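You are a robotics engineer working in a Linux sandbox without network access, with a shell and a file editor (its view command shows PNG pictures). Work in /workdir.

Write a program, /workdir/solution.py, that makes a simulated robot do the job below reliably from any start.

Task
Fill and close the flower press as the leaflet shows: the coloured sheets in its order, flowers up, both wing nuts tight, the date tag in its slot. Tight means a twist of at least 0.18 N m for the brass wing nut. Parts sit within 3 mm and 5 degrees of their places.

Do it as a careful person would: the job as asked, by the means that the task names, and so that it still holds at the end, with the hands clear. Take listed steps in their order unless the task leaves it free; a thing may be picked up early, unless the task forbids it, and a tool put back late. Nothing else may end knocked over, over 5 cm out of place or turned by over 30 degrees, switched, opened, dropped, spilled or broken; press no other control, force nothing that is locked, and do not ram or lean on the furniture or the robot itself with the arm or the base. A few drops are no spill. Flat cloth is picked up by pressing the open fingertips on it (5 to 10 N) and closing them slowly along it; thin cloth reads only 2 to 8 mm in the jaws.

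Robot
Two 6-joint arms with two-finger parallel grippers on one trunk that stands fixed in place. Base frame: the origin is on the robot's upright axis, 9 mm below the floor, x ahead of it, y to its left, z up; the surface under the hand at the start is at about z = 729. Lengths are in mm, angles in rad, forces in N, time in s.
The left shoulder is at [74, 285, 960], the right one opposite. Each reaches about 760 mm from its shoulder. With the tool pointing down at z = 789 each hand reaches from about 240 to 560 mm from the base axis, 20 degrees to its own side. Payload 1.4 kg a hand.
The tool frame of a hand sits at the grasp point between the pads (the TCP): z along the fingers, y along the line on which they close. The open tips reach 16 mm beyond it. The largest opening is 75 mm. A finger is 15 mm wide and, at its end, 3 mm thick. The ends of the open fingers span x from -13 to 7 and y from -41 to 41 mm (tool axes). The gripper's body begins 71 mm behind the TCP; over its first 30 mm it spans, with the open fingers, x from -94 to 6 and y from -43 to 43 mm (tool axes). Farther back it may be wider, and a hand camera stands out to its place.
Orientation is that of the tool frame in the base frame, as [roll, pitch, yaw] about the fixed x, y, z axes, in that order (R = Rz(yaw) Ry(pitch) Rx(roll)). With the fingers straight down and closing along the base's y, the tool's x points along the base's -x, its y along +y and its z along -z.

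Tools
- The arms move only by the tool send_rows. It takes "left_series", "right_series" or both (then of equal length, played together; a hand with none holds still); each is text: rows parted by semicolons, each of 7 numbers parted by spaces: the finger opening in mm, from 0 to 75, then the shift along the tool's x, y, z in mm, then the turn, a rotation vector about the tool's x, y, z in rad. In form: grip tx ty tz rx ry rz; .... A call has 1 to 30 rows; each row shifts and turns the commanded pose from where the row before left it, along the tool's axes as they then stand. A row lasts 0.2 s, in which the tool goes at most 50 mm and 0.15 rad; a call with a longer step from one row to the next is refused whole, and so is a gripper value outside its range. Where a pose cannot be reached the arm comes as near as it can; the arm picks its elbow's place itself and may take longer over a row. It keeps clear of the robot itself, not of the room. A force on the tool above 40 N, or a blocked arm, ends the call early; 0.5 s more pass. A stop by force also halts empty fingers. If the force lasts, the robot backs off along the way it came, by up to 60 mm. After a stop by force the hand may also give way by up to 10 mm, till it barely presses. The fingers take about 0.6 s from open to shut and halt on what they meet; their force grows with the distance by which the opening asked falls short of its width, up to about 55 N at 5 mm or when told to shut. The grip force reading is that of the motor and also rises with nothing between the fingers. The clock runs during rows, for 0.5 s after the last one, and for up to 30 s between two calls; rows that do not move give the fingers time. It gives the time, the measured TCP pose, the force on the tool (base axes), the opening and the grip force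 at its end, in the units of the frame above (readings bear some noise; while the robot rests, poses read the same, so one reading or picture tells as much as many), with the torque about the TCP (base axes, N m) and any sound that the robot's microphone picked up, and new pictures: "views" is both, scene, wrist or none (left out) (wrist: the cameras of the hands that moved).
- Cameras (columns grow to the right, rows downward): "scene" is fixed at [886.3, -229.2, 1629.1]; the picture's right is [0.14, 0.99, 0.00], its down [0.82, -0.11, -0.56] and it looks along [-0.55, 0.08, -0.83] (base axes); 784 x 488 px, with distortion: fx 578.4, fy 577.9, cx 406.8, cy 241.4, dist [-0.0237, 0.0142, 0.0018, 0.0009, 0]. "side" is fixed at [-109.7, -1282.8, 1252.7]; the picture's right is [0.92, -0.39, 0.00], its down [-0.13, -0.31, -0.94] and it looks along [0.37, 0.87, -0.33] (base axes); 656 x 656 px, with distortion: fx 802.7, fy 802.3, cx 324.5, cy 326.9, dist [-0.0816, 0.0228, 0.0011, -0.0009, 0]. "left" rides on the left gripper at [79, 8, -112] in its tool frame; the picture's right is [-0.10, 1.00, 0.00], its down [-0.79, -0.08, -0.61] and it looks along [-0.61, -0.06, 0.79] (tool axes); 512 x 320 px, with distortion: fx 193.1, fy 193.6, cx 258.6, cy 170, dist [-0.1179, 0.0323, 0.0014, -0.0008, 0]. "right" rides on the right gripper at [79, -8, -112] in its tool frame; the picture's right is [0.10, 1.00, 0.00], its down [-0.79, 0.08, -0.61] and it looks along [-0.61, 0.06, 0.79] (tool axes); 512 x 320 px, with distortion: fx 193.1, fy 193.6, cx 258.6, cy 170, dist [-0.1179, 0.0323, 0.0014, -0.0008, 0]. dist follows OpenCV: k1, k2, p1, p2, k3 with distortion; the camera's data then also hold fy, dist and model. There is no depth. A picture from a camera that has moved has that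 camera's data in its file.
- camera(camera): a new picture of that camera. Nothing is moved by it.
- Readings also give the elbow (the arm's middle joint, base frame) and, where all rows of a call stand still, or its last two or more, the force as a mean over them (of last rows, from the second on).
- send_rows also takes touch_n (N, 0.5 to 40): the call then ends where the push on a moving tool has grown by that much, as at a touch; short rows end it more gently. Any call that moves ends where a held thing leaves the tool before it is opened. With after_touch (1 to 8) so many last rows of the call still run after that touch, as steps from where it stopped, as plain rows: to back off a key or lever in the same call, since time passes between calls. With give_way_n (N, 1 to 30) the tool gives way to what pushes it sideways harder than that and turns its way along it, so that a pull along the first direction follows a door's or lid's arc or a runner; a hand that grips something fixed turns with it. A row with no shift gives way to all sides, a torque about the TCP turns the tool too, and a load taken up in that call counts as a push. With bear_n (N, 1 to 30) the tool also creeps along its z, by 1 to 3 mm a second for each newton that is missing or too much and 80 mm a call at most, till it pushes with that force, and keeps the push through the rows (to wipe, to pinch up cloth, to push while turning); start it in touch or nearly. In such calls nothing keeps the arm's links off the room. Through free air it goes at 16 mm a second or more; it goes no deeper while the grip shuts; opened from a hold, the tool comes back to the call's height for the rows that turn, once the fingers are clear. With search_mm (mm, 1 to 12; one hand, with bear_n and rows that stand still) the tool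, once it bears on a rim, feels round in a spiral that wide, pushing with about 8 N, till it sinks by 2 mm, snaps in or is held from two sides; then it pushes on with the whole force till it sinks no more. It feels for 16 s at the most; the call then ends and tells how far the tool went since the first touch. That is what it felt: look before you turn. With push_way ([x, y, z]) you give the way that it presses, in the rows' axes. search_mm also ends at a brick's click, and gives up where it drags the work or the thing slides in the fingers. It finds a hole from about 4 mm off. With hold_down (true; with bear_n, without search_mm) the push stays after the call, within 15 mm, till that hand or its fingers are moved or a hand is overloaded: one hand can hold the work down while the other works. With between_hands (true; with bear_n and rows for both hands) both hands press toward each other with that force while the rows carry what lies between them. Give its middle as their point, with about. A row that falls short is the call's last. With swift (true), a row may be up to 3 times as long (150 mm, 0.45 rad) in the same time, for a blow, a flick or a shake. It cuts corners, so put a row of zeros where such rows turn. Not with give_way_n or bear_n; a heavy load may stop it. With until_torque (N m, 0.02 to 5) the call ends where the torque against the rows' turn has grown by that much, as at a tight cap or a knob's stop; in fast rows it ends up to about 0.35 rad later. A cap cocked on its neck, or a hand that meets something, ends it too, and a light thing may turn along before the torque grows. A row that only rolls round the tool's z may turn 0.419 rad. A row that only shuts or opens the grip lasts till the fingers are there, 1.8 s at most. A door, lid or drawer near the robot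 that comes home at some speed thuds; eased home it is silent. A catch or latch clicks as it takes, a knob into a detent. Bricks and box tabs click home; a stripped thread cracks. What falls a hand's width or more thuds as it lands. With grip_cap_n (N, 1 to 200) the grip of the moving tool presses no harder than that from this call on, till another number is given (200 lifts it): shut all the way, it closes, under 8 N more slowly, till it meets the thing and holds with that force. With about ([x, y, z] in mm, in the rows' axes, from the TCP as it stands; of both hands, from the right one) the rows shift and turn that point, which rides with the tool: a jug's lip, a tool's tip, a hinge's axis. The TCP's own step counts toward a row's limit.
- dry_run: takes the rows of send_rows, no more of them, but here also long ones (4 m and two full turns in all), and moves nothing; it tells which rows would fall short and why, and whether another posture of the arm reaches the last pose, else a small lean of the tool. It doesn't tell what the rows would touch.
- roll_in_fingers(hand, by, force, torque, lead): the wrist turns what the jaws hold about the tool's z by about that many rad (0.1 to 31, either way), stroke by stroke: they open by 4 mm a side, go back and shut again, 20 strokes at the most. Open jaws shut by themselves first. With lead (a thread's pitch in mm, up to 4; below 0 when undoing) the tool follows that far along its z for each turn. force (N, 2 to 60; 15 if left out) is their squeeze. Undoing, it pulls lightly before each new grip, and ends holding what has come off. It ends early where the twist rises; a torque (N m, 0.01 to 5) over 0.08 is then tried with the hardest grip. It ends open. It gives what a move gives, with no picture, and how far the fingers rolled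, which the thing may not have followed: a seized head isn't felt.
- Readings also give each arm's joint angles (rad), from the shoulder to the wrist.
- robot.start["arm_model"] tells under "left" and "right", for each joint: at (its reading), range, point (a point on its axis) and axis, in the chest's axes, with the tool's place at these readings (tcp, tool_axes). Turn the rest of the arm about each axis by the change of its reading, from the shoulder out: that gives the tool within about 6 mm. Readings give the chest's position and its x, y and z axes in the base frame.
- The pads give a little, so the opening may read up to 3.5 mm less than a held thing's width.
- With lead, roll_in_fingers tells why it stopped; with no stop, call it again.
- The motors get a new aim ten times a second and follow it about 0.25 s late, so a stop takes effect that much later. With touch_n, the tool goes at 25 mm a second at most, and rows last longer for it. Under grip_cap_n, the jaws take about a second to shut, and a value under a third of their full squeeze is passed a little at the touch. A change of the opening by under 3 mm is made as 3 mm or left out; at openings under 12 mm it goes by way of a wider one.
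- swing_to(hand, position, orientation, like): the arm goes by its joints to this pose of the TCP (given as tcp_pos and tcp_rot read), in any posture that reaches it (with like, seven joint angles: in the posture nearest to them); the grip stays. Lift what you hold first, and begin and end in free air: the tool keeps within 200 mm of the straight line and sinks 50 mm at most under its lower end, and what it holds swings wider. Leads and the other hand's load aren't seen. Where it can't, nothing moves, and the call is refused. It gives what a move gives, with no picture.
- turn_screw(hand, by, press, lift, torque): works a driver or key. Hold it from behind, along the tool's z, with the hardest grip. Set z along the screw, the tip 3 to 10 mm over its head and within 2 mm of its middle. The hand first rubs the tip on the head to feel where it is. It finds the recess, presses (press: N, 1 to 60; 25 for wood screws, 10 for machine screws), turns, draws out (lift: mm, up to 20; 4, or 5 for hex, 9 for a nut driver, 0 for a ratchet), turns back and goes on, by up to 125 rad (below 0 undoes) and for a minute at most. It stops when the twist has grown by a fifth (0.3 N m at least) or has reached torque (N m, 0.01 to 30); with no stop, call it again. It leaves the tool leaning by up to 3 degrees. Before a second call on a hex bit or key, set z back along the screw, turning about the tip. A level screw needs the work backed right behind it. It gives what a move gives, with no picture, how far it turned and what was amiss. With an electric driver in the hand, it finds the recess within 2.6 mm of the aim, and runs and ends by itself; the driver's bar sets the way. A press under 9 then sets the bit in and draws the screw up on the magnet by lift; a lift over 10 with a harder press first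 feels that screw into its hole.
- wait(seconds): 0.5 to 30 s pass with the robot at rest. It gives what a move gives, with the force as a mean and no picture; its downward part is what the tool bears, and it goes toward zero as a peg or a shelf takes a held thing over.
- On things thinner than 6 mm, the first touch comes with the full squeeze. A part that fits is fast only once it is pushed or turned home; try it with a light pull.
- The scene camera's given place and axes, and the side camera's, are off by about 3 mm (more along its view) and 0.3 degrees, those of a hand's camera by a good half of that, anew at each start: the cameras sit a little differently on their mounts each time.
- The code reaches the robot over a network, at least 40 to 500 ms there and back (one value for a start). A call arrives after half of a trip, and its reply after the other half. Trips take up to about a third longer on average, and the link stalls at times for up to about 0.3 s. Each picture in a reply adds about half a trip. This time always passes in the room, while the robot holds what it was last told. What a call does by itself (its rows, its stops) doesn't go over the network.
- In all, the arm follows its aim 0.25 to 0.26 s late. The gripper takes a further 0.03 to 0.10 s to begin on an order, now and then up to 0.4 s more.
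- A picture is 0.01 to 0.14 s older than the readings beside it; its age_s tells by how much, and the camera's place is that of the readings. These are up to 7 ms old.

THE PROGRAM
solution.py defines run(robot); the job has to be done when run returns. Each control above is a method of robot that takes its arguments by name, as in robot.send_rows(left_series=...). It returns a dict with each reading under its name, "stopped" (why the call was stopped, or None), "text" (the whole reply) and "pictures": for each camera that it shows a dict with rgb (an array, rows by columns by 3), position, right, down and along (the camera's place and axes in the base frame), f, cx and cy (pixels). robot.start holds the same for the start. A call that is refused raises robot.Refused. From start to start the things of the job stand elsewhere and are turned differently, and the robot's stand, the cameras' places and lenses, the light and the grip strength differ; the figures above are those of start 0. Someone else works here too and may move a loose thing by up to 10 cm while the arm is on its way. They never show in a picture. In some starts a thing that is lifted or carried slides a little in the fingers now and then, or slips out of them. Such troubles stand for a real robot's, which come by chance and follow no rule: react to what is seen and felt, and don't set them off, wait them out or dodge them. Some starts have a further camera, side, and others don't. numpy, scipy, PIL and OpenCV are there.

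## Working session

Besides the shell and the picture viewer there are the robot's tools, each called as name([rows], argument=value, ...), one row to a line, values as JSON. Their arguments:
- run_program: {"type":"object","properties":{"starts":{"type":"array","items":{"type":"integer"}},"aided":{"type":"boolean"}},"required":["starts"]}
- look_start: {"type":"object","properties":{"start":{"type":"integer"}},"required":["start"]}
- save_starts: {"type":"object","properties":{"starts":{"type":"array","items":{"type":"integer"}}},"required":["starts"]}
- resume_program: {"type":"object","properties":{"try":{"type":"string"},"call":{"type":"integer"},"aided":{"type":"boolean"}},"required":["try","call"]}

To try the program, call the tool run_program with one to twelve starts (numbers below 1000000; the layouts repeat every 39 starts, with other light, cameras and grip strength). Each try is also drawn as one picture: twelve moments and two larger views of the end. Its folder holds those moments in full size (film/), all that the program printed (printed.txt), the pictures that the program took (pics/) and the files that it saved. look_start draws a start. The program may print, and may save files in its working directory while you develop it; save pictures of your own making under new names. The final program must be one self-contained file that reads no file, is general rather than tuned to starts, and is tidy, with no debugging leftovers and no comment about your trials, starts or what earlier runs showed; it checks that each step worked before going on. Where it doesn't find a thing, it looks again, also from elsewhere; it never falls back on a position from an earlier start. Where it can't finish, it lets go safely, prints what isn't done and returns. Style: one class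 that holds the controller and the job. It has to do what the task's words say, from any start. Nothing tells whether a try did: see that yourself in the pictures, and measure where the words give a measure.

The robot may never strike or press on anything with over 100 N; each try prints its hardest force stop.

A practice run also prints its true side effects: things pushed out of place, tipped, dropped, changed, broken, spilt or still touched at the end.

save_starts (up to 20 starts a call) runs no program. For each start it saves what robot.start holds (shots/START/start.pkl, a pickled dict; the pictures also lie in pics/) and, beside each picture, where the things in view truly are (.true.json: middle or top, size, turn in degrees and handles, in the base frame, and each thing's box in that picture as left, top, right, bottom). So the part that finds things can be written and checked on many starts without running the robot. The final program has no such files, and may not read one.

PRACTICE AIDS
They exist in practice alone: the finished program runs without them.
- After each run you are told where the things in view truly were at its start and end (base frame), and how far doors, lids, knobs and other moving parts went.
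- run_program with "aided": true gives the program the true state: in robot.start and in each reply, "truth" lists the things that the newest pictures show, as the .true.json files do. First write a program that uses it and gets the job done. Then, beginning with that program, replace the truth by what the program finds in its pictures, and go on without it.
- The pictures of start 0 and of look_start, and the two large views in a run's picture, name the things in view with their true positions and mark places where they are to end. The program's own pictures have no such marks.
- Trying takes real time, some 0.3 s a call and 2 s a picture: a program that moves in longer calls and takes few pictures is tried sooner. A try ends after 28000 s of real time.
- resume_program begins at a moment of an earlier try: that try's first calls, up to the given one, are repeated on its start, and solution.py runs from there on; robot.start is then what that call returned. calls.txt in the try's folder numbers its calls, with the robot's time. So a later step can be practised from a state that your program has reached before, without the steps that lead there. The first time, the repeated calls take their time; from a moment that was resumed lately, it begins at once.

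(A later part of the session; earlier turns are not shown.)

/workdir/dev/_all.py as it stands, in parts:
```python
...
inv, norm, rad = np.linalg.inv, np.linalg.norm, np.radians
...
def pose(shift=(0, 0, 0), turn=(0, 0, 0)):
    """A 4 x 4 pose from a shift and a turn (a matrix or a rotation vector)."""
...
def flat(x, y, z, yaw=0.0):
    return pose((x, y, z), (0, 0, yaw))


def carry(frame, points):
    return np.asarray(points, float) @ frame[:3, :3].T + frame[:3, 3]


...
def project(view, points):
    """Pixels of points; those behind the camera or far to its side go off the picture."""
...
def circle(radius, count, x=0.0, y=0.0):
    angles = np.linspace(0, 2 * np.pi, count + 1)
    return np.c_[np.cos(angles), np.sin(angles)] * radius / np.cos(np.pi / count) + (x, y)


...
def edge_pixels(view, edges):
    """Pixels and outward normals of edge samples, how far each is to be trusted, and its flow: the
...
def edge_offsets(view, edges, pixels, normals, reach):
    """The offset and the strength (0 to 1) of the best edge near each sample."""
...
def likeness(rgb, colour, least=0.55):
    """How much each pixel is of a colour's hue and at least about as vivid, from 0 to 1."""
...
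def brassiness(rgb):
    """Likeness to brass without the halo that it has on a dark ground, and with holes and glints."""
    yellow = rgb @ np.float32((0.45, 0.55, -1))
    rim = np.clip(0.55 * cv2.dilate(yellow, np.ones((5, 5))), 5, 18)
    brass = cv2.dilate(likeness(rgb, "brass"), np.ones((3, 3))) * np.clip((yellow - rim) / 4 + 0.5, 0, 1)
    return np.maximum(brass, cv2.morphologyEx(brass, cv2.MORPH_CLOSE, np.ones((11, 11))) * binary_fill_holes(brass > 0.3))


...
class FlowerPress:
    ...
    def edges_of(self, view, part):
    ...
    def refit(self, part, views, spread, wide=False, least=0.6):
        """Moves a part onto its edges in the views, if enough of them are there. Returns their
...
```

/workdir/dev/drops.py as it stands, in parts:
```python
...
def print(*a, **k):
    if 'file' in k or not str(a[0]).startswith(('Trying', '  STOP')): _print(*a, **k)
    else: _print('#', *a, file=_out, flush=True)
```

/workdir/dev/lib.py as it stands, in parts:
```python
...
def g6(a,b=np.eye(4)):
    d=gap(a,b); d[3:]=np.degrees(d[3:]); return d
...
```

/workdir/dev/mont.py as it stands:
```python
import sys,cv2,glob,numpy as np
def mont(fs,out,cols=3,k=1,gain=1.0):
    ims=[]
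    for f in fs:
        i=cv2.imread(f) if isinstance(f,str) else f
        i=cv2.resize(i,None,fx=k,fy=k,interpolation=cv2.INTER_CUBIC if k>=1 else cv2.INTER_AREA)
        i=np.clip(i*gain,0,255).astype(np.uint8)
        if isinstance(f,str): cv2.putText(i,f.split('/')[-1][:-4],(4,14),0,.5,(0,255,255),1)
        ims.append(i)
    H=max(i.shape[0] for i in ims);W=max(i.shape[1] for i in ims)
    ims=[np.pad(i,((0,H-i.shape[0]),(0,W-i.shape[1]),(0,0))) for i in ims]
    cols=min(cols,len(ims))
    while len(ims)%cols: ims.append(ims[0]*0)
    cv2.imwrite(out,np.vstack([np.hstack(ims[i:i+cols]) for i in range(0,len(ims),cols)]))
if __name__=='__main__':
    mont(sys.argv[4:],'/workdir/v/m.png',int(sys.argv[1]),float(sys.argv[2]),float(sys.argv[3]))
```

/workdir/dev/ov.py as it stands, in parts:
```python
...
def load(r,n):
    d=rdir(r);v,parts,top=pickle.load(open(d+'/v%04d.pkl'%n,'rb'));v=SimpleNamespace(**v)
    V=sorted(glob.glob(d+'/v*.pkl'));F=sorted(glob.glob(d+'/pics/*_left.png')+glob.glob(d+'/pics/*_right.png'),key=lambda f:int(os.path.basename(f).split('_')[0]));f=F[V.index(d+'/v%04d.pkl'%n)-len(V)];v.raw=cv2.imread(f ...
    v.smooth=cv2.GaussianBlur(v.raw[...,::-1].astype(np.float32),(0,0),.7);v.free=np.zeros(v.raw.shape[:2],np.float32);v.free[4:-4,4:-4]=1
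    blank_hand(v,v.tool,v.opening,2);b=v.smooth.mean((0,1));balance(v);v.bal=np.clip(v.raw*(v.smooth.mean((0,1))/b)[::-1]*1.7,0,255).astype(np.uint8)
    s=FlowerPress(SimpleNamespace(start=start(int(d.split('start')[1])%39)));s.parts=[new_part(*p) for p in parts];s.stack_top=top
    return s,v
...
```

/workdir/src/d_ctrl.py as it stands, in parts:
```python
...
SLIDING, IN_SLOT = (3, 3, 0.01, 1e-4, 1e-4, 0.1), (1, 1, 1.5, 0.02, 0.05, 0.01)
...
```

View /workdir/v/m.png

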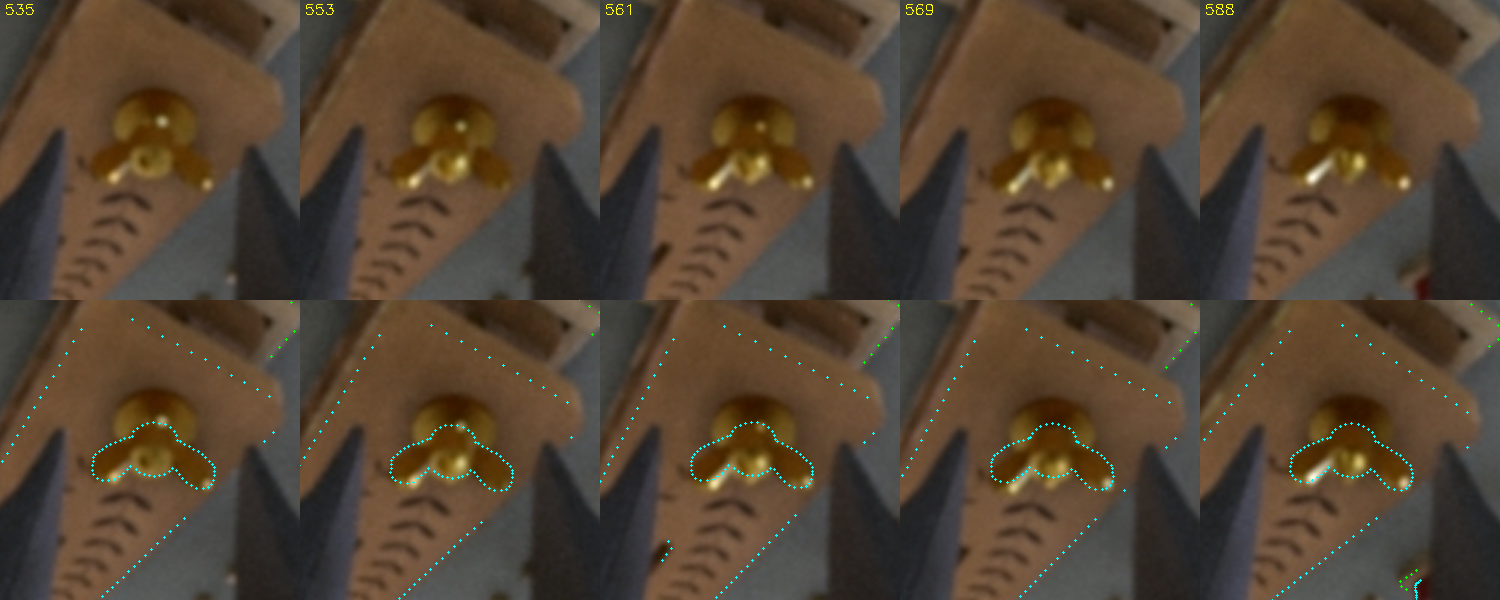

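```bash
cd /workdir/dev; cat lib.py; cat > t_press.py <<'E'
# t_press.py RUN_START n... : six-way fit of the top board in single views
from ov import *
for n in map(int,sys.argv[2:]):
    s,v=load(sys.argv[1],n);p=[p for p in s.parts if p.kind=='top'][0];p.pose=flat(0,0,p.pose[2,3])
    for q in s.parts:
        if q.kind in('nut','washer'): q.state='lost'
    a=s.refit(p,[v],np.multiply(SLIDING,.1),least=0)
    r=s.refit(p,[v],(3,3,3,.04,.04,.04),wide=True,least=0);print(n,'%.2f %.2f'%(a,r),p.fit.found,np.round(g6(p.pose),1))
E
python3 t_press.py 036_214 675 677 683 685 699 701 703 707 710; cat ../src/d_ctrl.py
```

```text
import glob,pickle,json,sys,os
_src=''.join(open(f).read() for f in sorted(glob.glob('/workdir/src/[a-y]_*.py')));open('/workdir/dev/_all.py','w').write(_src)
exec(compile(_src,'/workdir/dev/_all.py','exec'))
np.set_printoptions(precision=2,suppress=True,linewidth=200)
def tcp(r,h): return pose(r[h+'_tcp_pos'],Rotation.from_euler('xyz',r[h+'_tcp_rot']).as_matrix())
def start(s): return pickle.load(open(f'/workdir/shots/{s}/start.pkl','rb'))
def chains(st): return {h:arm_linkage(st['arm_model'][h],pose(st['chest position'],np.transpose(st['chest axes']))) for h in HANDS}
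TRAYS=pickle.load(open('/workdir/dev/trays.pkl','rb'))
def g6(a,b=np.eye(4)):
    d=gap(a,b); d[3:]=np.degrees(d[3:]); return d
def state(run,n):
    d=glob.glob('/workdir/runs/'+run.replace('_','_start')+'*')[0]
    s=FlowerPress.__new__(FlowerPress);vars(s).update(pickle.load(open(d+'/s%04d.pkl'%n,'rb')));s.fixed,s.boxes=tray_edges(),tray_boxes();return s
675 0.70 0.72 45.09783523366539 [ 0.2  0.7 42.2  0.2  0.9 -0.1]
677 0.72 0.72 37.699798561815896 [ 0.3 -7.1 42.4  0.2  0.8 -0. ]
683 0.73 0.74 50.68945505125189 [ 0.6 -6.6 43.5  1.2 -0.4 -0.4]
685 0.67 0.72 38.24200566762715 [ 0.3 -6.8 42.   0.1  0.7 -0.1]
699 0.77 0.72 57.99488026943466 [-3.6  0.6 45.9  1.2  1.8  1.1]
701 0.84 0.87 77.44123487222217 [ 0.3  0.3 41.6  0.2  0.3 -0.2]
703 0.86 0.89 69.06009087810648 [ 0.8  0.1 42.2  0.   0.  -0.1]
707 0.91 0.92 80.77155659515034 [ 0.6  0.  43.  -0.3 -0.4 -0. ]
710 0.89 0.88 57.44291866637414 [-0.3  0.6 42.5  0.6  0.2  0. ]


# ---------------------------------------------------------------- the controller and the job

TABLE_HEIGHT = 730.0
SAFE_Z = 118.0
# Where a loose part can be: on or beside the tray, or on the press.
WORK_AREAS = np.array([[(-225, -400, -20), (320, 400, 28)], [(-40, -110, 0), (40, 110, 90)]])
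# How far a part may be off where it lies flat, and where it stands in a slot.
SLIDING, IN_SLOT = (3, 3, 0.01, 1e-4, 1e-4, 0.1), (1, 1, 1.5, 0.02, 0.05, 0.01)
WING_TIPS, WINGS_OPEN = (0, 0, 10.7), 44.0
TWO_STEPS = 24  # The cost of a grasp that can't stand a part up at once.
TIGHT_READING = 0.35  # N m; the wrist's own friction makes up to 0.1 of it.
TUCKED = (-0.45, 1.2, 1.48, 1.57, 0.0)
# The beam that carries the arms (from the chest), an arm's foot (from its first joint), and the
# leaflet's leaning board behind the tray.
BEAM = np.array([(-300, -600, -165), (165, 600, -107)])
ARM_FOOT = np.array([(-90, -90, -70), (90, 90, -56)])
LEAFLET = pose((238, 0, TABLE), (0, 0.45, 0))
# Standard deviations of what a hand's true pose has beyond its reading: the joints' zeros, an offset
# of the tool, an offset of the whole arm, sag with reach, and a rest that changes as the arm moves.
ERROR_SPREAD = np.r_[0.02, 0.02, 0.03, 0.05, 0.05, 0.05, [2] * 3, [0.02] * 3, [6] * 3, [0.01] * 3,
                     [0.01] * 3, [0.9] * 3, [0.006] * 3]
GRIP_FORCE = {"sheet": 5, "spacer": 7, "top": 30, "washer": 20, "nut": 20, "tag": 40}
LEEWAY = {"sheet": 0.85, "spacer": 0.85, "top": 0.7, "washer": 0.7, "nut": 0.55, "tag": 0.7}
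LEAFLET_ORDER = ("spacer", "pink sheet", "spacer", "yellow sheet", "spacer", "blue sheet", "spacer",
                 "green sheet", "spacer", "top", "washer", "washer", "nut", "nut", "tag")
MISHAPS = RuntimeError, ValueError, cv2.error  # The last two come of a picture that no fit can use.


class FlowerPress:
    """A step that fails raises RuntimeError; it is then planned anew from what the cameras show.
    LookupError ends the job."""

    def __init__(self, robot):
        self.robot, self.reply = robot, robot.start
        self.random = np.random.default_rng(1)
        self.chest = pose(robot.start["chest position"], np.transpose(robot.start["chest axes"]))
        self.fixed_cameras = [name for name in robot.start["pictures"] if name not in HANDS]
        self.tray = flat(450, 0, TABLE_HEIGHT)  # Until the tray is found, this serves only to park the arms.
        self.fixed, self.boxes = tray_edges(), tray_boxes()
        self.parts, self.stack_top, self.todo = [], BASE_TOP, list(LEAFLET_ORDER)
        self.arms, self.knocks = [self.new_arm(name) for name in HANDS], 0

    def new_arm(self, name):
        start = self.robot.start
        arm = SimpleNamespace(
            name=name, side=1 if name == "left" else -1, linkage=arm_linkage(start["arm_model"][name], self.chest),
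            error=np.zeros(len(ERROR_SPREAD)), doubt=np.diag(ERROR_SPREAD ** 2), joints=None,
            lead=np.zeros(6), held=None, hold=None, width=0, origin=None, grey=None, parked=False)
        self.take_readings(arm)
        arm.aim, arm.grip = arm.read, min(arm.opening, 75.0)
        arm.told_mount = arm.mount = inv(arm.read) @ view_of(start["pictures"][name]).pose
        return arm

    # ------------------------------------------------------------ where a hand truly is

    def take_readings(self, arm):
        reading = lambda key: np.array(self.reply[f"{arm.name}_{key}"], float)
        arm.read = pose(reading("tcp_pos"), Rotation.from_euler("xyz", reading("tcp_rot")).as_matrix())
        arm.opening, arm.force, arm.torque = float(reading("opening")), reading("contact_force"), reading("torque")
        joints = reading("joint angles")[arm.linkage.keep]
        if arm.joints is not None:
            keep = np.ones(len(arm.error))
            keep[-6:] = np.exp(-np.sqrt(norm(joints - arm.joints) / 0.4))
            arm.error = arm.error * keep
            arm.doubt = arm.doubt * np.outer(keep, keep) + np.diag((1 - keep ** 2) * ERROR_SPREAD ** 2)
        arm.joints = joints

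    def error_map(self, arm, joints):
        """How each of the arm's error terms shifts and turns the tool (tray axes)."""
        tool, jacobian = forward(arm.linkage, joints)
        whole = np.eye(6)
        whole[:3, 3:] = np.cross(np.eye(3), tool[:3, 3] - self.tray[:3, 3]).T
        reach = norm((tool[:3, 3] - arm.linkage.points[0])[:2]) / 200 - 2
        terms = np.c_[jacobian, np.kron(np.eye(2), tool[:3, :3]), whole, jacobian[:, 1:4] * reach]
        return np.c_[np.kron(np.eye(2), self.tray[:3, :3].T) @ terms, np.eye(6)]

    def where(self, arm):
        return nudge(inv(self.tray) @ arm.read, self.error_map(arm, arm.joints) @ arm.error)

    def reading_for(self, arm, goal, rounds=3):
        """The reading (base frame) at which the tool truly is at the goal."""
        reading = self.tray @ goal
        for _ in range(rounds):
            reading = self.tray @ nudge(goal, -self.error_map(arm, joints_for(arm.linkage, reading)) @ arm.error)
        return reading

    def shoulder(self, arm):
        return carry(inv(self.tray), arm.linkage.points[0])

    # ------------------------------------------------------------ where a hand can go

    def margin(self, arm, tool, opening=75):
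        """How far (rad) the arm is from its limits at this pose; below zero if it can't get there."""
        def joint_margin(reading):
            joints, (low, high) = joints_for(arm.linkage, reading), arm.linkage.limits.T
            return min((joints - low).min(), (high - joints).min(), (joints[2] - 0.45) / 3)

        if joint_margin(self.tray @ tool) < -0.2:
            return -1.0
        reading = self.reading_for(arm, tool, 1)
        if self.body_room(arm, reading, opening) < 4 or self.body_room(arm, self.tray @ tool, opening) < 0:
            return -1.0
        return joint_margin(reading)

    def body_room(self, arm, tool, opening=75):
        """How far a hand (base frame) is from the robot's beam, its own arm's foot and the other arm."""
        if tool[0, 3] > BEAM[1, 0] + 220:
            return np.inf
        points = carry(tool, hand_points(round(opening))[0])
        points = points[points[:, 0] < max(BEAM[1, 0] + 60, points[:, 0].min() + 1)]
        room = box_distance(carry(inv(self.chest), points), *BEAM)
        for other in self.arms:
            local = points - other.linkage.points[0]
            column = norm(local[:, :2], axis=1) - (48 if other is arm else 140)
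            room = np.minimum.reduce([room, column, box_distance(local, *ARM_FOOT)])
        return room.min()

    def room(self, points, but=None, most=10):
        """The distance from each point to the nearest thing, as far as it matters."""
        room = np.minimum(np.minimum(-carry(inv(LEAFLET), points)[:, 0], 440 - points[:, 1]), most)
        low, high = points.min(0) - most, points.max(0) + most
        for box in self.boxes[(self.boxes[:, 0] < high).all(1) & (self.boxes[:, 1] > low).all(1)]:
            near = points[:, 2] < box[1, 2] + most
            room[near] = np.minimum(room[near], box_distance(points[near], *box))
        for part in self.parts:
            if part is not but and part.state in ("loose", "placed"):
                middle, half = middle_of(part), abs(part.pose[:3, :3]) @ (part.high - part.low) / 2
                if (middle - half < high).all() and (middle + half > low).all():
                    near = points[:, 2] < middle[2] + half[2] + most
                    room[near] = np.minimum(room[near], box_distance(carry(inv(part.pose), points[near]), part.low, part.high))
        return room

    def clear(self, tool, opening, but=None):
        points, wanted = hand_points(round(opening))
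        points = carry(tool, points)
        tips = points[wanted < 1]
        beside = np.vstack([tips + (x, y, 0) for x, y in product((-1.2, 1.2), repeat=2)])
        return self.room(beside, but).min() > 0.2 and (self.room(points, but) > wanted).all()

    def way_out(self, arm, tool, opening):
        """Stations from this pose up to where the hand is over everything, or None. The way bends
        toward the shoulder where reach is short, and away from it under the robot's beam."""
        level = SAFE_Z + 30 * any(part.state == "held" or part.pose[2, 3] > 30 for part in self.parts if part.kind == "tag")
        inward = unit(self.shoulder(arm)[:2] - tool[:2, 3])
        if carry(self.tray, tool[:3, 3])[0] < BEAM[1, 0] + 190:
            bends = [(x, 0) for x in (0, 20, 40, 60, 90, 120)]
        else:
            bends = [d * inward for d in (0, 15, 30, 50)]
        lifted = at_height(tool, max(tool[2, 3], min(tool[2, 3] + 20, 65)))
        for bend in bends:
            top = at_height(nudge(tool, bend), max(level, tool[2, 3]))
            stations = [nudge(lifted, np.multiply(bend, 0.1)), at_height(top, max(lifted[2, 3], 65)), top]
            between = at_height(top, (stations[1][2, 3] + top[2, 3]) / 2)
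            if all(self.margin(arm, station, opening) > 0.01 for station in (top, between, stations[1])):
                return stations
        return None

    # ------------------------------------------------------------ motion

    def send(self, arm, aims, grip=None, **options):
        """Plays a row for each aim (base frame). Returns why it stopped, or None."""
        todo = list(zip(aims, np.broadcast_to(np.clip(arm.grip if grip is None else grip, 0, 75), len(aims))))
        while todo:
            rows = []
            while todo and len(rows) < 30:
                aim, *beyond = self.line(arm.aim, todo[0][0], 245, 0.74)
                step, arm.aim, arm.grip = inv(arm.aim) @ aim, aim, float(todo[0][1])
                rows.append(" ".join(f"{v:.5f}" for v in (arm.grip, *step[:3, 3], *turn_of(step))))
                todo = todo if beyond else todo[1:]
            self.reply = self.robot.send_rows(**{f"{arm.name}_series": "; ".join(rows)}, **options)
            self.take_readings(arm)
            stopped = self.reply["stopped"]
            if stopped:
                arm.aim, arm.lead = arm.read, np.zeros(6)
                if arm.held and "left the tool" in stopped:
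                    self.part_with(arm)
                    self.set_grip(arm, min(arm.width + 6, 75))  # Or else the fingers may shut on a stud.
                if not options and ("force" in stopped or "blocked" in stopped):
                    self.knocks += 1
                    if self.knocks > 3:
                        raise LookupError("something unseen keeps stopping the arms")
                return stopped
            if "out of reach" in self.reply["text"]:
                arm.aim = nudge(arm.read, arm.lead)
        return None

    def part_with(self, arm):
        part, arm.held = arm.held, None
        part.pose, part.state = self.where(arm) @ arm.hold, "lost"

    def go(self, arm, aims, grip=None, **options):
        stopped = self.send(arm, aims, grip, **options)
        if stopped:
            raise RuntimeError(f"the {arm.name} arm didn't finish a move ({stopped})")

    @staticmethod
    def line(start, end, speed, turn_speed=0.6):
        step = gap(end, start)
        count = int(max(norm(step[:3]) / speed, norm(step[3:]) / turn_speed) / 0.2) + 1
        return [nudge(start, step * (k + 1) / count) for k in range(count)]

    def sweep(self, arm, start, end, speed):
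        """Aims between two readings, along which the joints turn evenly; the tool doesn't dip and
        keeps off the robot."""
        ends = [joints_for(arm.linkage, reading) for reading in (start, end)]
        way = [forward(arm.linkage, joints)[0] for joints in np.linspace(*ends, 9)]
        longest = max(max(norm(s[:3]) / speed, norm(s[3:]) / 0.7) for s in map(gap, way[1:], way))
        way = [forward(arm.linkage, joints)[0] for joints in np.linspace(*ends, int(40 * longest) + 2)[1:-1]]
        way = [at_height(aim, max(aim[2, 3], min(start[2, 3], end[2, 3]))) for aim in way]
        outward = lambda aim: (nudge(aim, (x, 0)) for x in range(0, 400, 10))
        return [next(out for out in outward(aim) if self.body_room(arm, out) > 10) for aim in way] + [end]

    def rising(self, arm):
        now, aims = self.where(arm), [arm.aim]
        stations = self.way_out(arm, now, arm.opening) or [at_height(now, max(now[2, 3], SAFE_Z))]
        for station, speed in zip(stations, (70, 150, 150)):
            if norm(gap(station, now)) > 3:
                aims += self.line(aims[-1], nudge(self.reading_for(arm, station), arm.lead), speed)
        return aims[1:] or aims

    def landing(self, arm, goal):
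        """Aims that come down on the goal with every joint turning the same way each time, so that
        friction and play leave the hand behind its aim by nearly the same amount: its lead."""
        aim = nudge(self.reading_for(arm, goal), arm.lead)
        joints, higher = (joints_for(arm.linkage, raised(aim, z)) for z in (0, 10))
        jacobian = forward(arm.linkage, joints)[1]
        above = (0, 0, 10, 0, 0, 0) + jacobian[:, 1] * np.clip(joints[1] - higher[1] - 0.024, -0.035, 0)
        aside = nudge(aim, above + jacobian @ (0.016, 0, 0, 0, 0.02, 0.03))
        return [aside, aside] + [nudge(aim, k * above) for k in (0.85, 0.55, 0.3, 0.12, 0, 0, 0)]

    def arrive(self, arm, aims, grip, gain):
        self.go(arm, aims, grip)
        view = self.look(arm)
        arm.lead += gain * (gap(arm.aim, arm.read) - arm.lead)
        return view

    def land(self, arm, goal, gain=0.5):
        """Comes down on a goal nearby and looks."""
        aims = self.landing(arm, goal)
        return self.arrive(arm, self.line(arm.aim, aims[0], 80)[:-1] + aims, None, gain)

    def travel(self, arm, goal, grip=None):
        """Goes up, over everything on the tray and down to the goal, and looks."""
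        for other in self.arms:
            if other is not arm:
                self.park(other)
        aims, speed = self.rising(arm), 150 if arm.held else 220
        grips, opening = [arm.grip] * len(aims), arm.opening if grip is None else grip
        stations = self.way_out(arm, goal, opening) or [at_height(goal, max(goal[2, 3], SAFE_Z))] * 3
        middle, top = (nudge(self.reading_for(arm, station), arm.lead) for station in stations[1:])
        level = arm.held and arm.held.kind in PLATES and norm(gap(top, aims[-1])[3:]) < 1
        aims += self.line(aims[-1], top, speed) if level else self.sweep(arm, aims[-1], top, speed)
        down = self.landing(arm, goal)
        aims += self.line(top, middle, 130) + self.line(middle, down[0], 130) + down[1:]
        grips += [arm.grip if grip is None else grip] * (len(aims) - len(grips))
        arm.parked = False
        return self.arrive(arm, aims, grips, 1.0)

    def shift(self, arm, step, speed=25, **options):
        """Moves the aim by a step in the tray's axes."""
        now = self.where(arm)
        end = nudge(arm.aim, gap(self.reading_for(arm, nudge(now, step)), self.reading_for(arm, now)))
        self.go(arm, self.line(arm.aim, end, speed) + [end] * 3, **options)

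    def set_grip(self, arm, opening, force=200):
        """Opens or shuts the fingers and waits till they rest."""
        self.go(arm, [arm.aim] * (1 if opening else 3), opening, grip_cap_n=force)
        for _ in range(6):
            before = arm.opening
            if abs(before - opening) < 2 or (not opening and self.reply[f"{arm.name}_grasp_force"] > min(0.8 * force, 30)):
                break
            self.go(arm, [arm.aim] * 2)
            if abs(arm.opening - before) < 0.4:
                break

    def park(self, arm):
        """Draws the arm up over its shoulder, where it is clear of the table and of the other arm."""
        if not arm.parked:
            aims = self.rising(arm)
            tucked = lambda heading: forward(arm.linkage, np.r_[heading, TUCKED])[0]
            aims += self.sweep(arm, aims[-1], tucked(joints_for(arm.linkage, aims[-1])[0]), 235)
            x, y, _ = carry(self.tray, (TRAY_NEAR, 330 * arm.side, 0)) - arm.linkage.points[0]
            self.go(arm, aims + self.sweep(arm, aims[-1], tucked(np.arctan2(y, x) * arm.linkage.axes[0, 2]), 235))
            arm.parked = True
```

```bash
cd /workdir/dev; cat > x.py <<'E'
from ov import *
for n in map(int,sys.argv[2:]):
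    s,v=load(sys.argv[1],n);print(n,s.stack_top)
    for p in s.parts:
        if p.kind in('top','washer','nut'): print('  ',p.kind,p.state,np.round(g6(p.pose),1))
E
python3 x.py 036_214 699 707; grep -n "=====\|seated" ../runs/036_start214/dbg.txt | tail -24 | cut -d: -f2; tail -30 ../runs/036_start214/printed.txt | cut -c1-200
```

```text
699 53.2
   washer placed [ 0.3 78.3 53.2  0.  -0.  -0.1]
   washer placed [ -0.1 -77.6  53.2   0.    0.   -0.8]
   top placed [ 0.1  0.5 41.2 -0.   0.  -0.2]
   nut placed [  0.1  77.8  56.2   0.   -0.  -41.7]
   nut placed [  0.1 -77.6  57.1   0.    0.   16.8]
707 53.2
   washer placed [ 0.3 78.3 53.2  0.  -0.  -0.1]
   washer placed [ -0.1 -77.6  53.2   0.    0.   -0.8]
   top placed [ 0.1  0.5 41.2 -0.   0.  -0.2]
   nut lost [  0.1  77.8  56.2   0.    0.  138.3]
   nut placed [ -0.1 -77.2  56.2  -0.    0.   17.1]
309 t578 ===== top
338 t631 seated True [0.4 0.7 41.2 0.0 -0.0 0.1]
338 t631 ===== washer
372 t694 seated True [0.3 78.3 53.2 0.0 -0.0 -0.1]
372 t694 ===== washer
398 t742 seated True [-0.1 -77.6 53.2 0.0 0.0 -0.8]
398 t742 ===== nut
421 t779 seated True [-0.5 78.1 62.5 -0.0 0.0 0.3]
421 t779 ===== tighten
541 t1076 seated True [0.1 77.8 56.2 0.0 -0.0 -41.7]
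541 t1076 ===== nut
554 t1101 ===== nut
583 t1154 seated True [-0.5 -77.6 62.5 -0.0 0.0 59.7]
583 t1154 ===== tighten
699 t1441 seated True [-0.1 -77.2 56.2 -0.0 0.0 17.1]
699 t1441 ===== tighten
705 t1453 ===== nut
718 t1482 ===== nut
732 t1527 ===== nut
741 t1560 ===== nut
749 t1588 ===== nut
758 t1613 ===== nut
768 t1644 ===== nut
794 t1700 ===== nut
Stopped: the nut isn't where it was. Not done: nut, tag.
calls 804 real 2628 s, of it robot 2521 s
```

```bash
cd /workdir; cat src/b_vision.py; cat dev/t_brass.py
```

```text
# ---------------------------------------------------------------- pictures and edges

# Pictures are balanced so that the tray is of this grey; colours are given relative to it.
GREY = 60.0
COLOURS = {"wood": (1.53, 1.11, 0.8), "pale": (1.58, 1.29, 1.03), "yellow": (1.67, 1.48, 0.9),
           "green": (1.28, 1.51, 1.2), "pink": (1.76, 1.22, 1.51), "blue": (1.23, 1.42, 1.85),
           "red": (0.87, 0.32, 0.31), "brass": (1.02, 0.77, 0.31), "light": (1.5, 1.5, 1.5), "dark": (0.3, 0.3, 0.3)}


def view_of(picture):
    rgb = np.asarray(picture["rgb"], np.float32)
    free = np.zeros(rgb.shape[:2], np.float32)
    free[4:-4, 4:-4] = 1
    axes = np.transpose([picture["right"], picture["down"], picture["along"]])
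    return SimpleNamespace(
        smooth=cv2.GaussianBlur(rgb, (0, 0), 0.7), free=free,
        pose=pose(picture["position"], Rotation.from_matrix(axes).as_matrix()),
        focal=np.array([picture["f"], picture.get("fy", picture["f"])]),
        centre=np.array([picture["cx"], picture["cy"]]),
        lens=np.array(picture.get("dist", np.zeros(5)), float))


def project(view, points):
    """Pixels of points; those behind the camera or far to its side go off the picture."""
    local = (np.asarray(points, float) - view.pose[:3, 3]) @ view.pose[:3, :3]
    depth = np.maximum(local[..., 2], np.hypot(local[..., 0], local[..., 1]) / 2.6 + 1e-6)
    x, y = local[..., 0] / depth, local[..., 1] / depth
    k1, k2, p1, p2, k3 = view.lens
    r = x * x + y * y
    gain = 1 + r * (k1 + r * (k2 + r * k3))
    return np.stack([x * gain + 2 * p1 * x * y + p2 * (r + 2 * x * x),
                     y * gain + p1 * (r + 2 * y * y) + 2 * p2 * x * y], -1) * view.focal + view.centre


def on_level(view, pixels, z):
    """Where the rays through these pixels meet the level z."""
    matrix = np.array([[view.focal[0], 0, view.centre[0]], [0, view.focal[1], view.centre[1]], [0, 0, 1]])
    plain = cv2.undistortPointsIter(np.reshape(pixels, (-1, 1, 2)).astype(float), matrix, view.lens,
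                                    None, None, (cv2.TERM_CRITERIA_COUNT, 20, 0))[:, 0]
    rays = np.c_[plain, np.ones(len(plain))] @ view.pose[:3, :3].T
    return view.pose[:3, 3] + rays * (z - view.pose[2, 3]) / np.minimum(rays[:, 2:], -1e-3)


def sample(image, pixels):
    shape = pixels.shape[:-1] + image.shape[2:]
    if not pixels.size:
        return np.zeros(shape)
    grid = np.clip(pixels, -9, 9999).astype(np.float32).reshape(shape[0], -1, 2)
    return cv2.remap(image, grid, None, cv2.INTER_LINEAR).reshape(shape)


def hue_distance(colours, wanted):
    return norm((colours + 2) / (colours.sum(-1, keepdims=True) + 6) - wanted / wanted.sum(-1, keepdims=True), axis=-1)


def edge_line(points, colour, side=0.0, face=(0, 0, 1), step=4.0, trim=1.5):
    """Samples along the rim of a face, which lies to the left of the line. A row holds the place,
    the tangent, the outward way, the colour and the height of the wall under the rim."""
    points, rows = np.asarray(points, float), []
    for a, b in zip(points[:-1], points[1:]):
        length = norm(b - a)
        along = (b - a) / length
        count = max(1, int((length - 2 * trim) / step + 0.437))
        for s in trim + (np.arange(count) + 0.5) / count * (length - 2 * trim):
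            rows.append(np.r_[a + along * s, along, np.cross(along, face), COLOURS[colour], side])
    return np.array(rows)


def level_line(points, z, colour, side=0.0, **spacing):
    return edge_line([(x, y, z) for x, y in points], colour, side, **spacing)


def rectangle(x0, x1, y0, y1):
    return [(x1, y0), (x1, y1), (x0, y1), (x0, y0), (x1, y0)]


def circle(radius, count, x=0.0, y=0.0):
    angles = np.linspace(0, 2 * np.pi, count + 1)
    return np.c_[np.cos(angles), np.sin(angles)] * radius / np.cos(np.pi / count) + (x, y)


def carry_edges(frame, edges):
    out = edges.copy()
    out[:, :9] = (edges[:, :9].reshape(-1, 3) @ frame[:3, :3].T).reshape(-1, 9)
    out[:, :3] += frame[:3, 3]
    return out


def outline(view, frame, pieces, colour):
    """Edge samples along the outline of convex bodies as this camera sees them."""
    corners = [carry(frame, piece) for piece in pieces]
    pixels = [project(view, points).astype(np.float32) for points in corners]
    orders = [cv2.convexHull(p, clockwise=True, returnPoints=False)[:, 0] for p in pixels]
    toward = view.pose[:3, 3] - frame[:3, 3]
    lines = []
    for k, order in enumerate(orders):
        edges = edge_line(corners[k][np.r_[order, order[0]]], colour, face=toward / norm(toward), step=1.5, trim=0)
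        others = [pixels[j][orders[j]] for j in range(len(pieces)) if j != k]
        lines.append(edges[[all(cv2.pointPolygonTest(hull, tuple(beside), True) < -0.5 for hull in others)
                            for beside in project(view, edges[:, :3] + edges[:, 6:9])]])
    return np.vstack(lines)


def window(view, marks, place, size):
    """A small picture of the marks around a place, and the view that goes with it."""
    scale = 36 * ((place - view.pose[:3, 3]) @ view.pose[:3, 2]) / (size * view.focal[0])
    offset = 32 - scale * project(view, place)
    zoomed = SimpleNamespace(pose=view.pose, lens=view.lens, focal=view.focal * scale, centre=view.centre * scale + offset)
    return zoomed, cv2.warpAffine(marks, np.c_[np.eye(2) * scale, offset], (64, 64))


def covered(view, marks, frame, pieces):
    """The sum of the marks under the silhouette of convex bodies."""
    mask = np.zeros(marks.shape, np.uint8)
    for piece in pieces:
        corners = np.clip(project(view, carry(frame, piece)) * 16, -1e5, 1e5).astype(np.int32)
        cv2.fillConvexPoly(mask, cv2.convexHull(corners), 1, shift=4)
    return (marks * mask).sum()


def hidden_by(eye, points, frame, low, high):
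    """Which points a box hides from the eye."""
    start = carry(inv(frame), eye)
    ray = carry(inv(frame), points) - start + 1e-9
    a, b = (low - start) / ray, (high - start) / ray
    enter, leave = np.minimum(a, b).max(1), np.maximum(a, b).min(1)
    return (enter < leave) & (enter < 1) & (leave > 0)


def edge_pixels(view, edges):
    """Pixels and outward normals of edge samples, how far each is to be trusted, and its flow: the
    pixels that it goes along its normal for each mm along x, y and z."""
    pixels = project(view, edges[:, :3])
    slope = np.stack([project(view, edges[:, :3] + 0.01 * axis) - pixels for axis in np.eye(3)], 2) * 100
    along = np.einsum("nij,nj->ni", slope, edges[:, 3:6])
    length = norm(along, axis=1) + 1e-9
    normals = along[:, ::-1] * (1, -1) / length[:, None]
    normals *= np.sign(np.einsum("ni,nij,nj->n", normals, slope, edges[:, 6:9]))[:, None]
    flow = np.einsum("ni,nij->nj", normals, slope)
    wall = np.clip(-flow[:, 2] * edges[:, 12], 0, 3)
    trust = (sample(view.free, pixels) > 0.99) * np.minimum(length, 1) / (1 + wall ** 2)
    return pixels, normals, trust, flow


def edge_slopes(view, edges, pixels, normals, offsets):
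    """How sharply each sample's colour ends, at offsets half a pixel apart along its normal."""
    offsets = np.r_[offsets[0] - 0.5, offsets, offsets[-1] + 0.5]
    line = pixels[:, None] + offsets[:, None] * normals[:, None]
    across = (normals[:, ::-1] * (1, -1))[:, None]
    colours = sum(sample(view.smooth, line + k * across) for k in (-1.2, 0, 1.2)) / 3
    change, wanted = colours[:, :-2] - colours[:, 2:], edges[:, None, 9:12]
    fading = (change * (wanted - 0.9)).sum(2) / norm(wanted - 0.9, axis=2)
    hue = hue_distance(colours, wanted)
    paling = (hue[:, 2:] - hue[:, :-2]) * colours[:, 1:-1].sum(2)
    # Shiny brass is bright or dark by turns, but always yellower than what lies behind it.
    on_dark, darker = np.clip((45 - colours[:, -1:].mean(2)) / 15, 0, 1), -change.mean(2)
    brass = np.maximum(change @ (0.1, 0.6, -1) + on_dark * (change @ (0.5, 0.2, 0)),
                       np.minimum(darker, 3 * paling + 0.4 * darker))
    return np.select([(wanted == COLOURS[name]).all(2) for name in ("brass", "red")], [brass, change @ (1.5, -2, 0)],
                     np.minimum(norm(change, axis=2), 2 * np.maximum(fading, paling)))


def edge_offsets(view, edges, pixels, normals, reach):
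    """The offset and the strength (0 to 1) of the best edge near each sample."""
    offsets = np.arange(-reach - 0.5, reach + 0.51, 0.5)
    slopes = edge_slopes(view, edges, pixels, normals, offsets)
    before, here, after = slopes[:, :-2], slopes[:, 1:-1], slopes[:, 2:]
    score = here * ((here >= before) & (here > after)) * np.exp(-0.5 * (offsets[1:-1] / reach) ** 2)
    best = np.arange(len(edges)), score.argmax(1)
    bend = np.minimum(before[best] - 2 * here[best] + after[best], -1e-6)
    fine = np.clip(0.25 * (before[best] - after[best]) / bend, -0.5, 0.5)
    return offsets[best[1] + 1] + fine, np.clip((score[best] - 2) / 6, 0, 1)


def about(pivot, step):
    """The motion that turns about a pivot and shifts."""
    return pose(np.add(pivot, step[:3]), step[3:6]) @ pose(np.negative(pivot))


def fit_edges(sights, pivot, spread, reaches=(6, 4, 2.5, 2, 2), start=np.zeros(6)):
    """Moves edges rigidly onto what (view, edges) pairs show. spread holds the standard deviations,
    or the covariance, of the shift and of the turn about the pivot."""
    spread = np.asarray(spread, float)
    prior = np.eye(7) / 0.1 ** 2
    prior[:6, :6] = inv(spread) if spread.ndim == 2 else np.diag(spread ** -2)
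    state = np.r_[start, 0.0]  # The last entry is how far blur swells all outlines, in pixels.
    for reach in reaches:
        motion, parts = about(pivot, state), []
        for view, edges in sights:
            if len(edges):
                edges = carry_edges(motion, edges)
                pixels, normals, trust, flow = edge_pixels(view, edges)
                offset, strength = edge_offsets(view, edges, pixels + state[6] * normals, normals, reach)
                lever = edges[:, :3] - pivot - state[:3]
                parts.append(np.c_[flow, np.cross(lever, flow), np.ones(len(flow)), offset, strength, trust])
        rows = np.vstack(parts + [np.zeros((1, 10))])
        jacobian, (offset, strength, trust) = rows[:, :7], rows[:, 7:].T
        step = np.zeros(7)
        for k in range(8):
            width = max(0.8, 0.6 * reach * 0.8 ** k)
            weight = trust * strength / (1 + ((offset - jacobian @ step) / width) ** 2) ** 2
            weight /= max(0.5, reach / 4) ** 2
            information = jacobian.T @ (jacobian * weight[:, None])
            step = np.linalg.solve(information + prior, jacobian.T @ (weight * offset) - prior @ state)
        state = state + step
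    found = (trust * (strength > 0.1) * (abs(offset - jacobian @ step) < 1)).sum()
    return SimpleNamespace(step=state[:6], motion=about(pivot, state), found=found, seen=trust.sum(),
                           share=found / max(trust.sum(), 1e-6), swell=state[6],
                           covariance=inv(information + prior)[:6, :6])


def best_start(sights, pivot, steps, reach):
    """Of some small steps, the one that lays the edges best onto the picture's."""
    score = np.zeros(len(steps))
    offsets = np.arange(-reach, reach + 0.1, 0.5)
    for view, edges in sights:
        pixels, normals, trust, flow = edge_pixels(view, edges)
        use = np.flatnonzero(trust > 0)
        use = use[::len(use) // 400 + 1]
        if len(use):
            slopes = np.clip(edge_slopes(view, edges[use], pixels[use], normals[use], offsets) - 2, 0, 8)
            slopes = cv2.GaussianBlur(slopes, (21, 1), 4)
            slopes[:, [0, -1]] = 0
            jacobian = np.c_[flow[use], np.cross(edges[use, :3] - pivot, flow[use])]
            index = np.clip(2 * (jacobian @ steps.T + reach) + 0.5, 0, len(offsets) - 1).astype(int)
            score += np.take_along_axis(slopes, index, 1).sum(0)
    return steps[score.argmax()]
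import ov
from ov import *
import lib
if not os.path.exists('/tmp/brass.pkl'):
    D=[]
    for d in sorted(glob.glob('/workdir/runs/03[13]*')+glob.glob('/workdir/runs/032_start1[1-4]?')):
        r=d.split('/')[-1].replace('start','');c=0
        for f in sorted(glob.glob(d+'/v*.pkl')):
            v,parts,top=pickle.load(open(f,'rb'));n=int(f[-8:-4])
            near=[(norm(p[2][:3,3]-v['tool'][:3,3]),i) for i,p in enumerate(parts) if p[1]=='brass' and p[3]!='lost']
            if not near or min(near)[0]>50: continue
            i=min(near)[1];c+=1
            if parts[i][0]=='nut' and parts[i][3]=='placed' and c%8: continue
            s,v=load(r,n);p=s.parts[i];e=s.edges_of(v,p);del v.raw,v.bal;v.smooth=v.smooth.astype(np.float16);v.free=v.free.astype(np.uint8)
            if len(e)>10: D.append((r,n,p.kind+' '+p.state,v,e,middle_of(p)))
    pickle.dump(D,open('/tmp/brass.pkl','wb'))
D=pickle.load(open('/tmp/brass.pkl','rb'))
src=open('/workdir/src/b_vision.py').read();f=src[src.index('def edge_slopes'):src.index('def edge_offsets')]
old=[l for l in f.split('\n') if l.startswith('    brass =')][0]
A='change @ (0.1, 0.6, -1) + on_dark * (change @ (0.5, 0.2, 0))'
for var in sys.argv[1:]:
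    exec(f.replace(old,'    dark = -change.mean(2); mid = colours[:, 1:-1].mean(2)\n    brass = np.maximum(%s, %s)'%(A,var)) if var!='-' else f,vars(lib))
    R={};rng=np.random.default_rng(0)
    for r,n,k,v0,e,m in D:
        v=SimpleNamespace(**{**vars(v0),'smooth':v0.smooth.astype(np.float32),'free':v0.free.astype(np.float32)})
        a=fit_edges([(v,e)],m,(1,1,1,.1,.1,.05),(5,3.5,2.5,2))
        t=rng.uniform(0,6.28);e2=e.copy();o=(v.pose[:3,0]*np.cos(t)+v.pose[:3,1]*np.sin(t))*rng.uniform(8,14);e2[:,:3]+=o
        b=fit_edges([(v,e2)],m+o,(.6,.6,.6,.03,.03,.05),(5,3.5,2.5,2))
        R.setdefault(k,[]).append((a.share,b.share*(b.found>8),norm(a.step[:3])))
    print(var)
    for k in sorted(R):
        x=np.array(R[k]);print('  %-14s n%3d true'%(k,len(x)),np.percentile(x[:,0],(3,10,25,50)),'false',np.percentile(x[:,1],(50,90,98)),'step',np.percentile(x[:,2],(50,90)))
```

```bash
cd /workdir/dev; cat > t_wings.py <<'E'
# t_wings.py RUN_START n...: share and count of the nut's fit by yaw
from ov import *
for n in map(int,sys.argv[2:]):
    s,v=load(sys.argv[1],n);p=min((p for p in s.parts if p.kind=='nut'),key=lambda p:norm(p.pose[:3,3]-v.tool[:3,3]));e=p.pose;o=[]
    for t in rad(np.arange(0,180,20)):
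        p.pose=e@flat(0,0,0,t);s.refit(p,[v],(.1,.1,.5,1e-3,1e-3,.15));o.append('%.2f/%d(%.1f)'%(p.fit.share,p.fit.found,p.fit.step[2]))
    print(n,np.round(g6(e),1),*o)
E
python3 t_wings.py 036_214 701 703 705 707 710; python3 t_wings.py 036_213 535 545 553 561 569 638 658; sed -n '/def plan_stroke/,/^$/p' ../src/f_plan.py; grep -c "find_wings the" ../runs/03[1-6]*/dbg.txt | grep -v ":0"
```

```text
701 [  0.1  77.8  56.2   0.    0.  138.3] 0.68/34(0.0) 0.43/21(0.1) 0.32/14(0.1) 0.43/18(-0.1) 0.32/12(0.2) 0.39/14(0.2) 0.32/13(0.3) 0.42/19(0.1) 0.74/37(0.1)
703 [  0.1  77.8  56.2   0.    0.  138.3] 0.58/29(0.3) 0.57/29(0.3) 0.21/10(0.1) 0.34/15(-0.1) 0.33/13(-0.0) 0.38/14(0.1) 0.30/13(0.1) 0.35/17(0.2) 0.57/29(0.3)
705 [  0.1  77.8  56.2   0.    0.  138.3] 0.44/22(0.1) 0.42/21(0.1) 0.19/8(-0.2) 0.34/15(-0.3) 0.25/10(-0.5) 0.23/8(0.4) 0.24/10(0.2) 0.29/14(0.3) 0.45/23(-0.1)
707 [  0.1  77.8  56.2   0.    0.  138.3] 0.55/25(0.1) 0.55/25(0.1) 0.13/5(0.2) 0.12/5(0.2) 0.05/2(-0.0) 0.12/4(0.1) 0.14/6(0.1) 0.12/5(-0.1) 0.54/25(0.1)
710 [  0.1  77.8  56.2   0.    0.  138.3] 0.58/26(0.1) 0.21/9(-0.4) 0.25/10(0.1) 0.16/6(0.1) 0.06/2(0.1) 0.11/4(0.1) 0.10/4(0.0) 0.03/1(0.0) 0.59/27(0.2)
535 [ -0.2 -77.5  62.5   0.    0.  116. ] 0.48/30(0.2) 0.25/15(-0.2) 0.29/17(0.3) 0.34/18(0.1) 0.28/14(-0.2) 0.26/13(0.0) 0.21/10(0.1) 0.22/12(0.2) 0.27/16(0.1)
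545 [ -0.2 -77.5  62.1   0.    0.  117. ] 0.49/31(-0.3) 0.33/20(-0.5) 0.21/12(-0.2) 0.19/10(-0.1) 0.23/11(0.0) 0.21/10(-0.0) 0.17/8(-0.2) 0.13/7(-0.0) 0.28/17(-0.7)
553 [ -0.1 -77.5  61.3   0.    0.  116.4] 0.54/34(-0.8) 0.54/33(-0.1) 0.26/15(-0.2) 0.42/23(-0.3) 0.29/15(-0.2) 0.29/14(-0.1) 0.28/14(-0.5) 0.20/11(-0.3) 0.47/29(-0.6)
561 [ -0.1 -77.5  60.    0.    0.  113. ] 0.52/33(-0.4) 0.47/29(-0.5) 0.31/18(0.0) 0.47/26(-0.2) 0.26/13(-0.1) 0.28/13(-0.3) 0.32/16(-0.2) 0.20/11(-0.3) 0.39/24(-0.2)
569 [ -0.  -77.5  59.1   0.    0.  113.8] 0.35/22(-0.2) 0.33/20(-0.4) 0.27/15(0.5) 0.39/21(0.2) 0.25/13(0.1) 0.17/8(-0.2) 0.16/8(0.3) 0.13/7(0.6) 0.27/16(0.8)
638 [  0.2 -77.9  57.    0.    0.  127.5] 0.32/20(0.0) 0.25/15(-0.1) 0.25/13(-0.1) 0.29/15(-0.0) 0.21/10(-0.1) 0.20/9(-0.1) 0.20/9(-0.1) 0.21/12(0.1) 0.23/14(0.0)
658 [  0.  -78.   61.1   0.    0.  -42.9] 0.34/21(-0.3) 0.30/18(-0.0) 0.10/5(-0.1) 0.07/3(0.0) 0.24/12(-0.2) 0.18/8(-0.2) 0.11/5(0.0) 0.32/18(0.8) 0.39/24(-0.2)
    def plan_stroke(self, nut):
        """An arm, its grasp on the nut's wing tips, and the nut's yaw before and after a stroke. Pitched
        by 12 degrees, the wrist stays over the stud; where that is too far out, the hand leans and
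        makes shorter strokes."""
        found = []
        for arm, pitch, lean, twin in product(self.arms, (12, 24, 34, 44), (0, 6, -6, 12, -12, 18, -18), (-1, 0, 1)):
            grasp = grip_pose(WING_TIPS, 0, rad(pitch), rad(lean), 7.5 - abs(lean) / 6)
            yaws = wrap(yaw_of(nut.pose), np.pi) + twin * np.pi - rad(np.arange(0, 181, 10))
            reaches = lambda tool: min(self.margin(arm, raised(tool, z), WINGS_OPEN) for z in (0, 20)) > 0.04
            tools = list(takewhile(reaches, (flat(*nut.pose[:3, 3], yaw) @ grasp for yaw in yaws)))
            if len(tools) > 2:
                merit = np.log(len(tools) - 1) - (pitch - 12) / 60 - (lean / 16) ** 2 - abs(lean) / 40 - arm.parked / 2
                found.append((merit, tools, arm, grasp, yaws[0], yaws[len(tools) - 1]))
        for _, tools, arm, *stroke in sorted(found, key=lambda plan: -plan[0]):
            if all(self.clear(tool, WINGS_OPEN, nut) and self.way_out(arm, tool, WINGS_OPEN) for tool in tools):
                return arm, *stroke
        raise RuntimeError("no hand can turn the nut")
../runs/036_start213/dbg.txt:4
../runs/036_start214/dbg.txt:1
../runs/036_start218/dbg.txt:3
```

```bash
cd /workdir/dev; cat > x.py <<'E'
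from ov import *
A=[];B=[];C=[]
for a in sys.argv[1:]:
    r,n=a.split(':');s,v=load(r,int(n));p=min((p for p in s.parts if p.kind=='nut'),key=lambda p:norm(p.pose[:3,3]-v.tool[:3,3]));x,y=project(v,carry(p.pose,(0,0,5))).astype(int);R=40;k=3
    cut=lambda im:cv2.resize(np.ascontiguousarray(im[y-R:y+R,x-R:x+R]),None,fx=k,fy=k,interpolation=cv2.INTER_NEAREST)
    g=lambda m:np.repeat(np.clip(m*255,0,255).astype(np.uint8)[...,None],3,2)
    im=cut(v.bal);e=s.edges_of(v,p);px,nr,tr,fl=edge_pixels(v,e);o,st=edge_offsets(v,e,px,nr,2)
    for q,nn,oo,ss in zip(px,nr,o,st):
        if ss>.1: cv2.circle(im,tuple((((q+nn*oo)-(x-R,y-R)+.5)*k).astype(int).tolist()),1,(0,255,0) if abs(oo)<1 else (0,0,255),-1)
    cv2.putText(im,a,(4,14),0,.5,(0,255,255),1)
    A.append(im);B.append(cut(g(brassiness(v.smooth))));C.append(cut(g(likeness(v.smooth,'brass'))))
mont(A+B+C,'/workdir/v/m.png',len(A))
E
grep "find_wings the" ../runs/036_start218/dbg.txt; python3 x.py 036_214:703 036_214:705 036_213:535 036_213:569 036_213:638 036_218:$(grep "find_wings the" ../runs/036_start218/dbg.txt | head -1 | cut -d' ' -f1)
```

```text
460 t1149 !! find_wings the nut isn't between the fingers
495 t1269 !! find_wings the nut isn't between the fingers
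504 t1298 !! find_wings the nut isn't between the fingers
```

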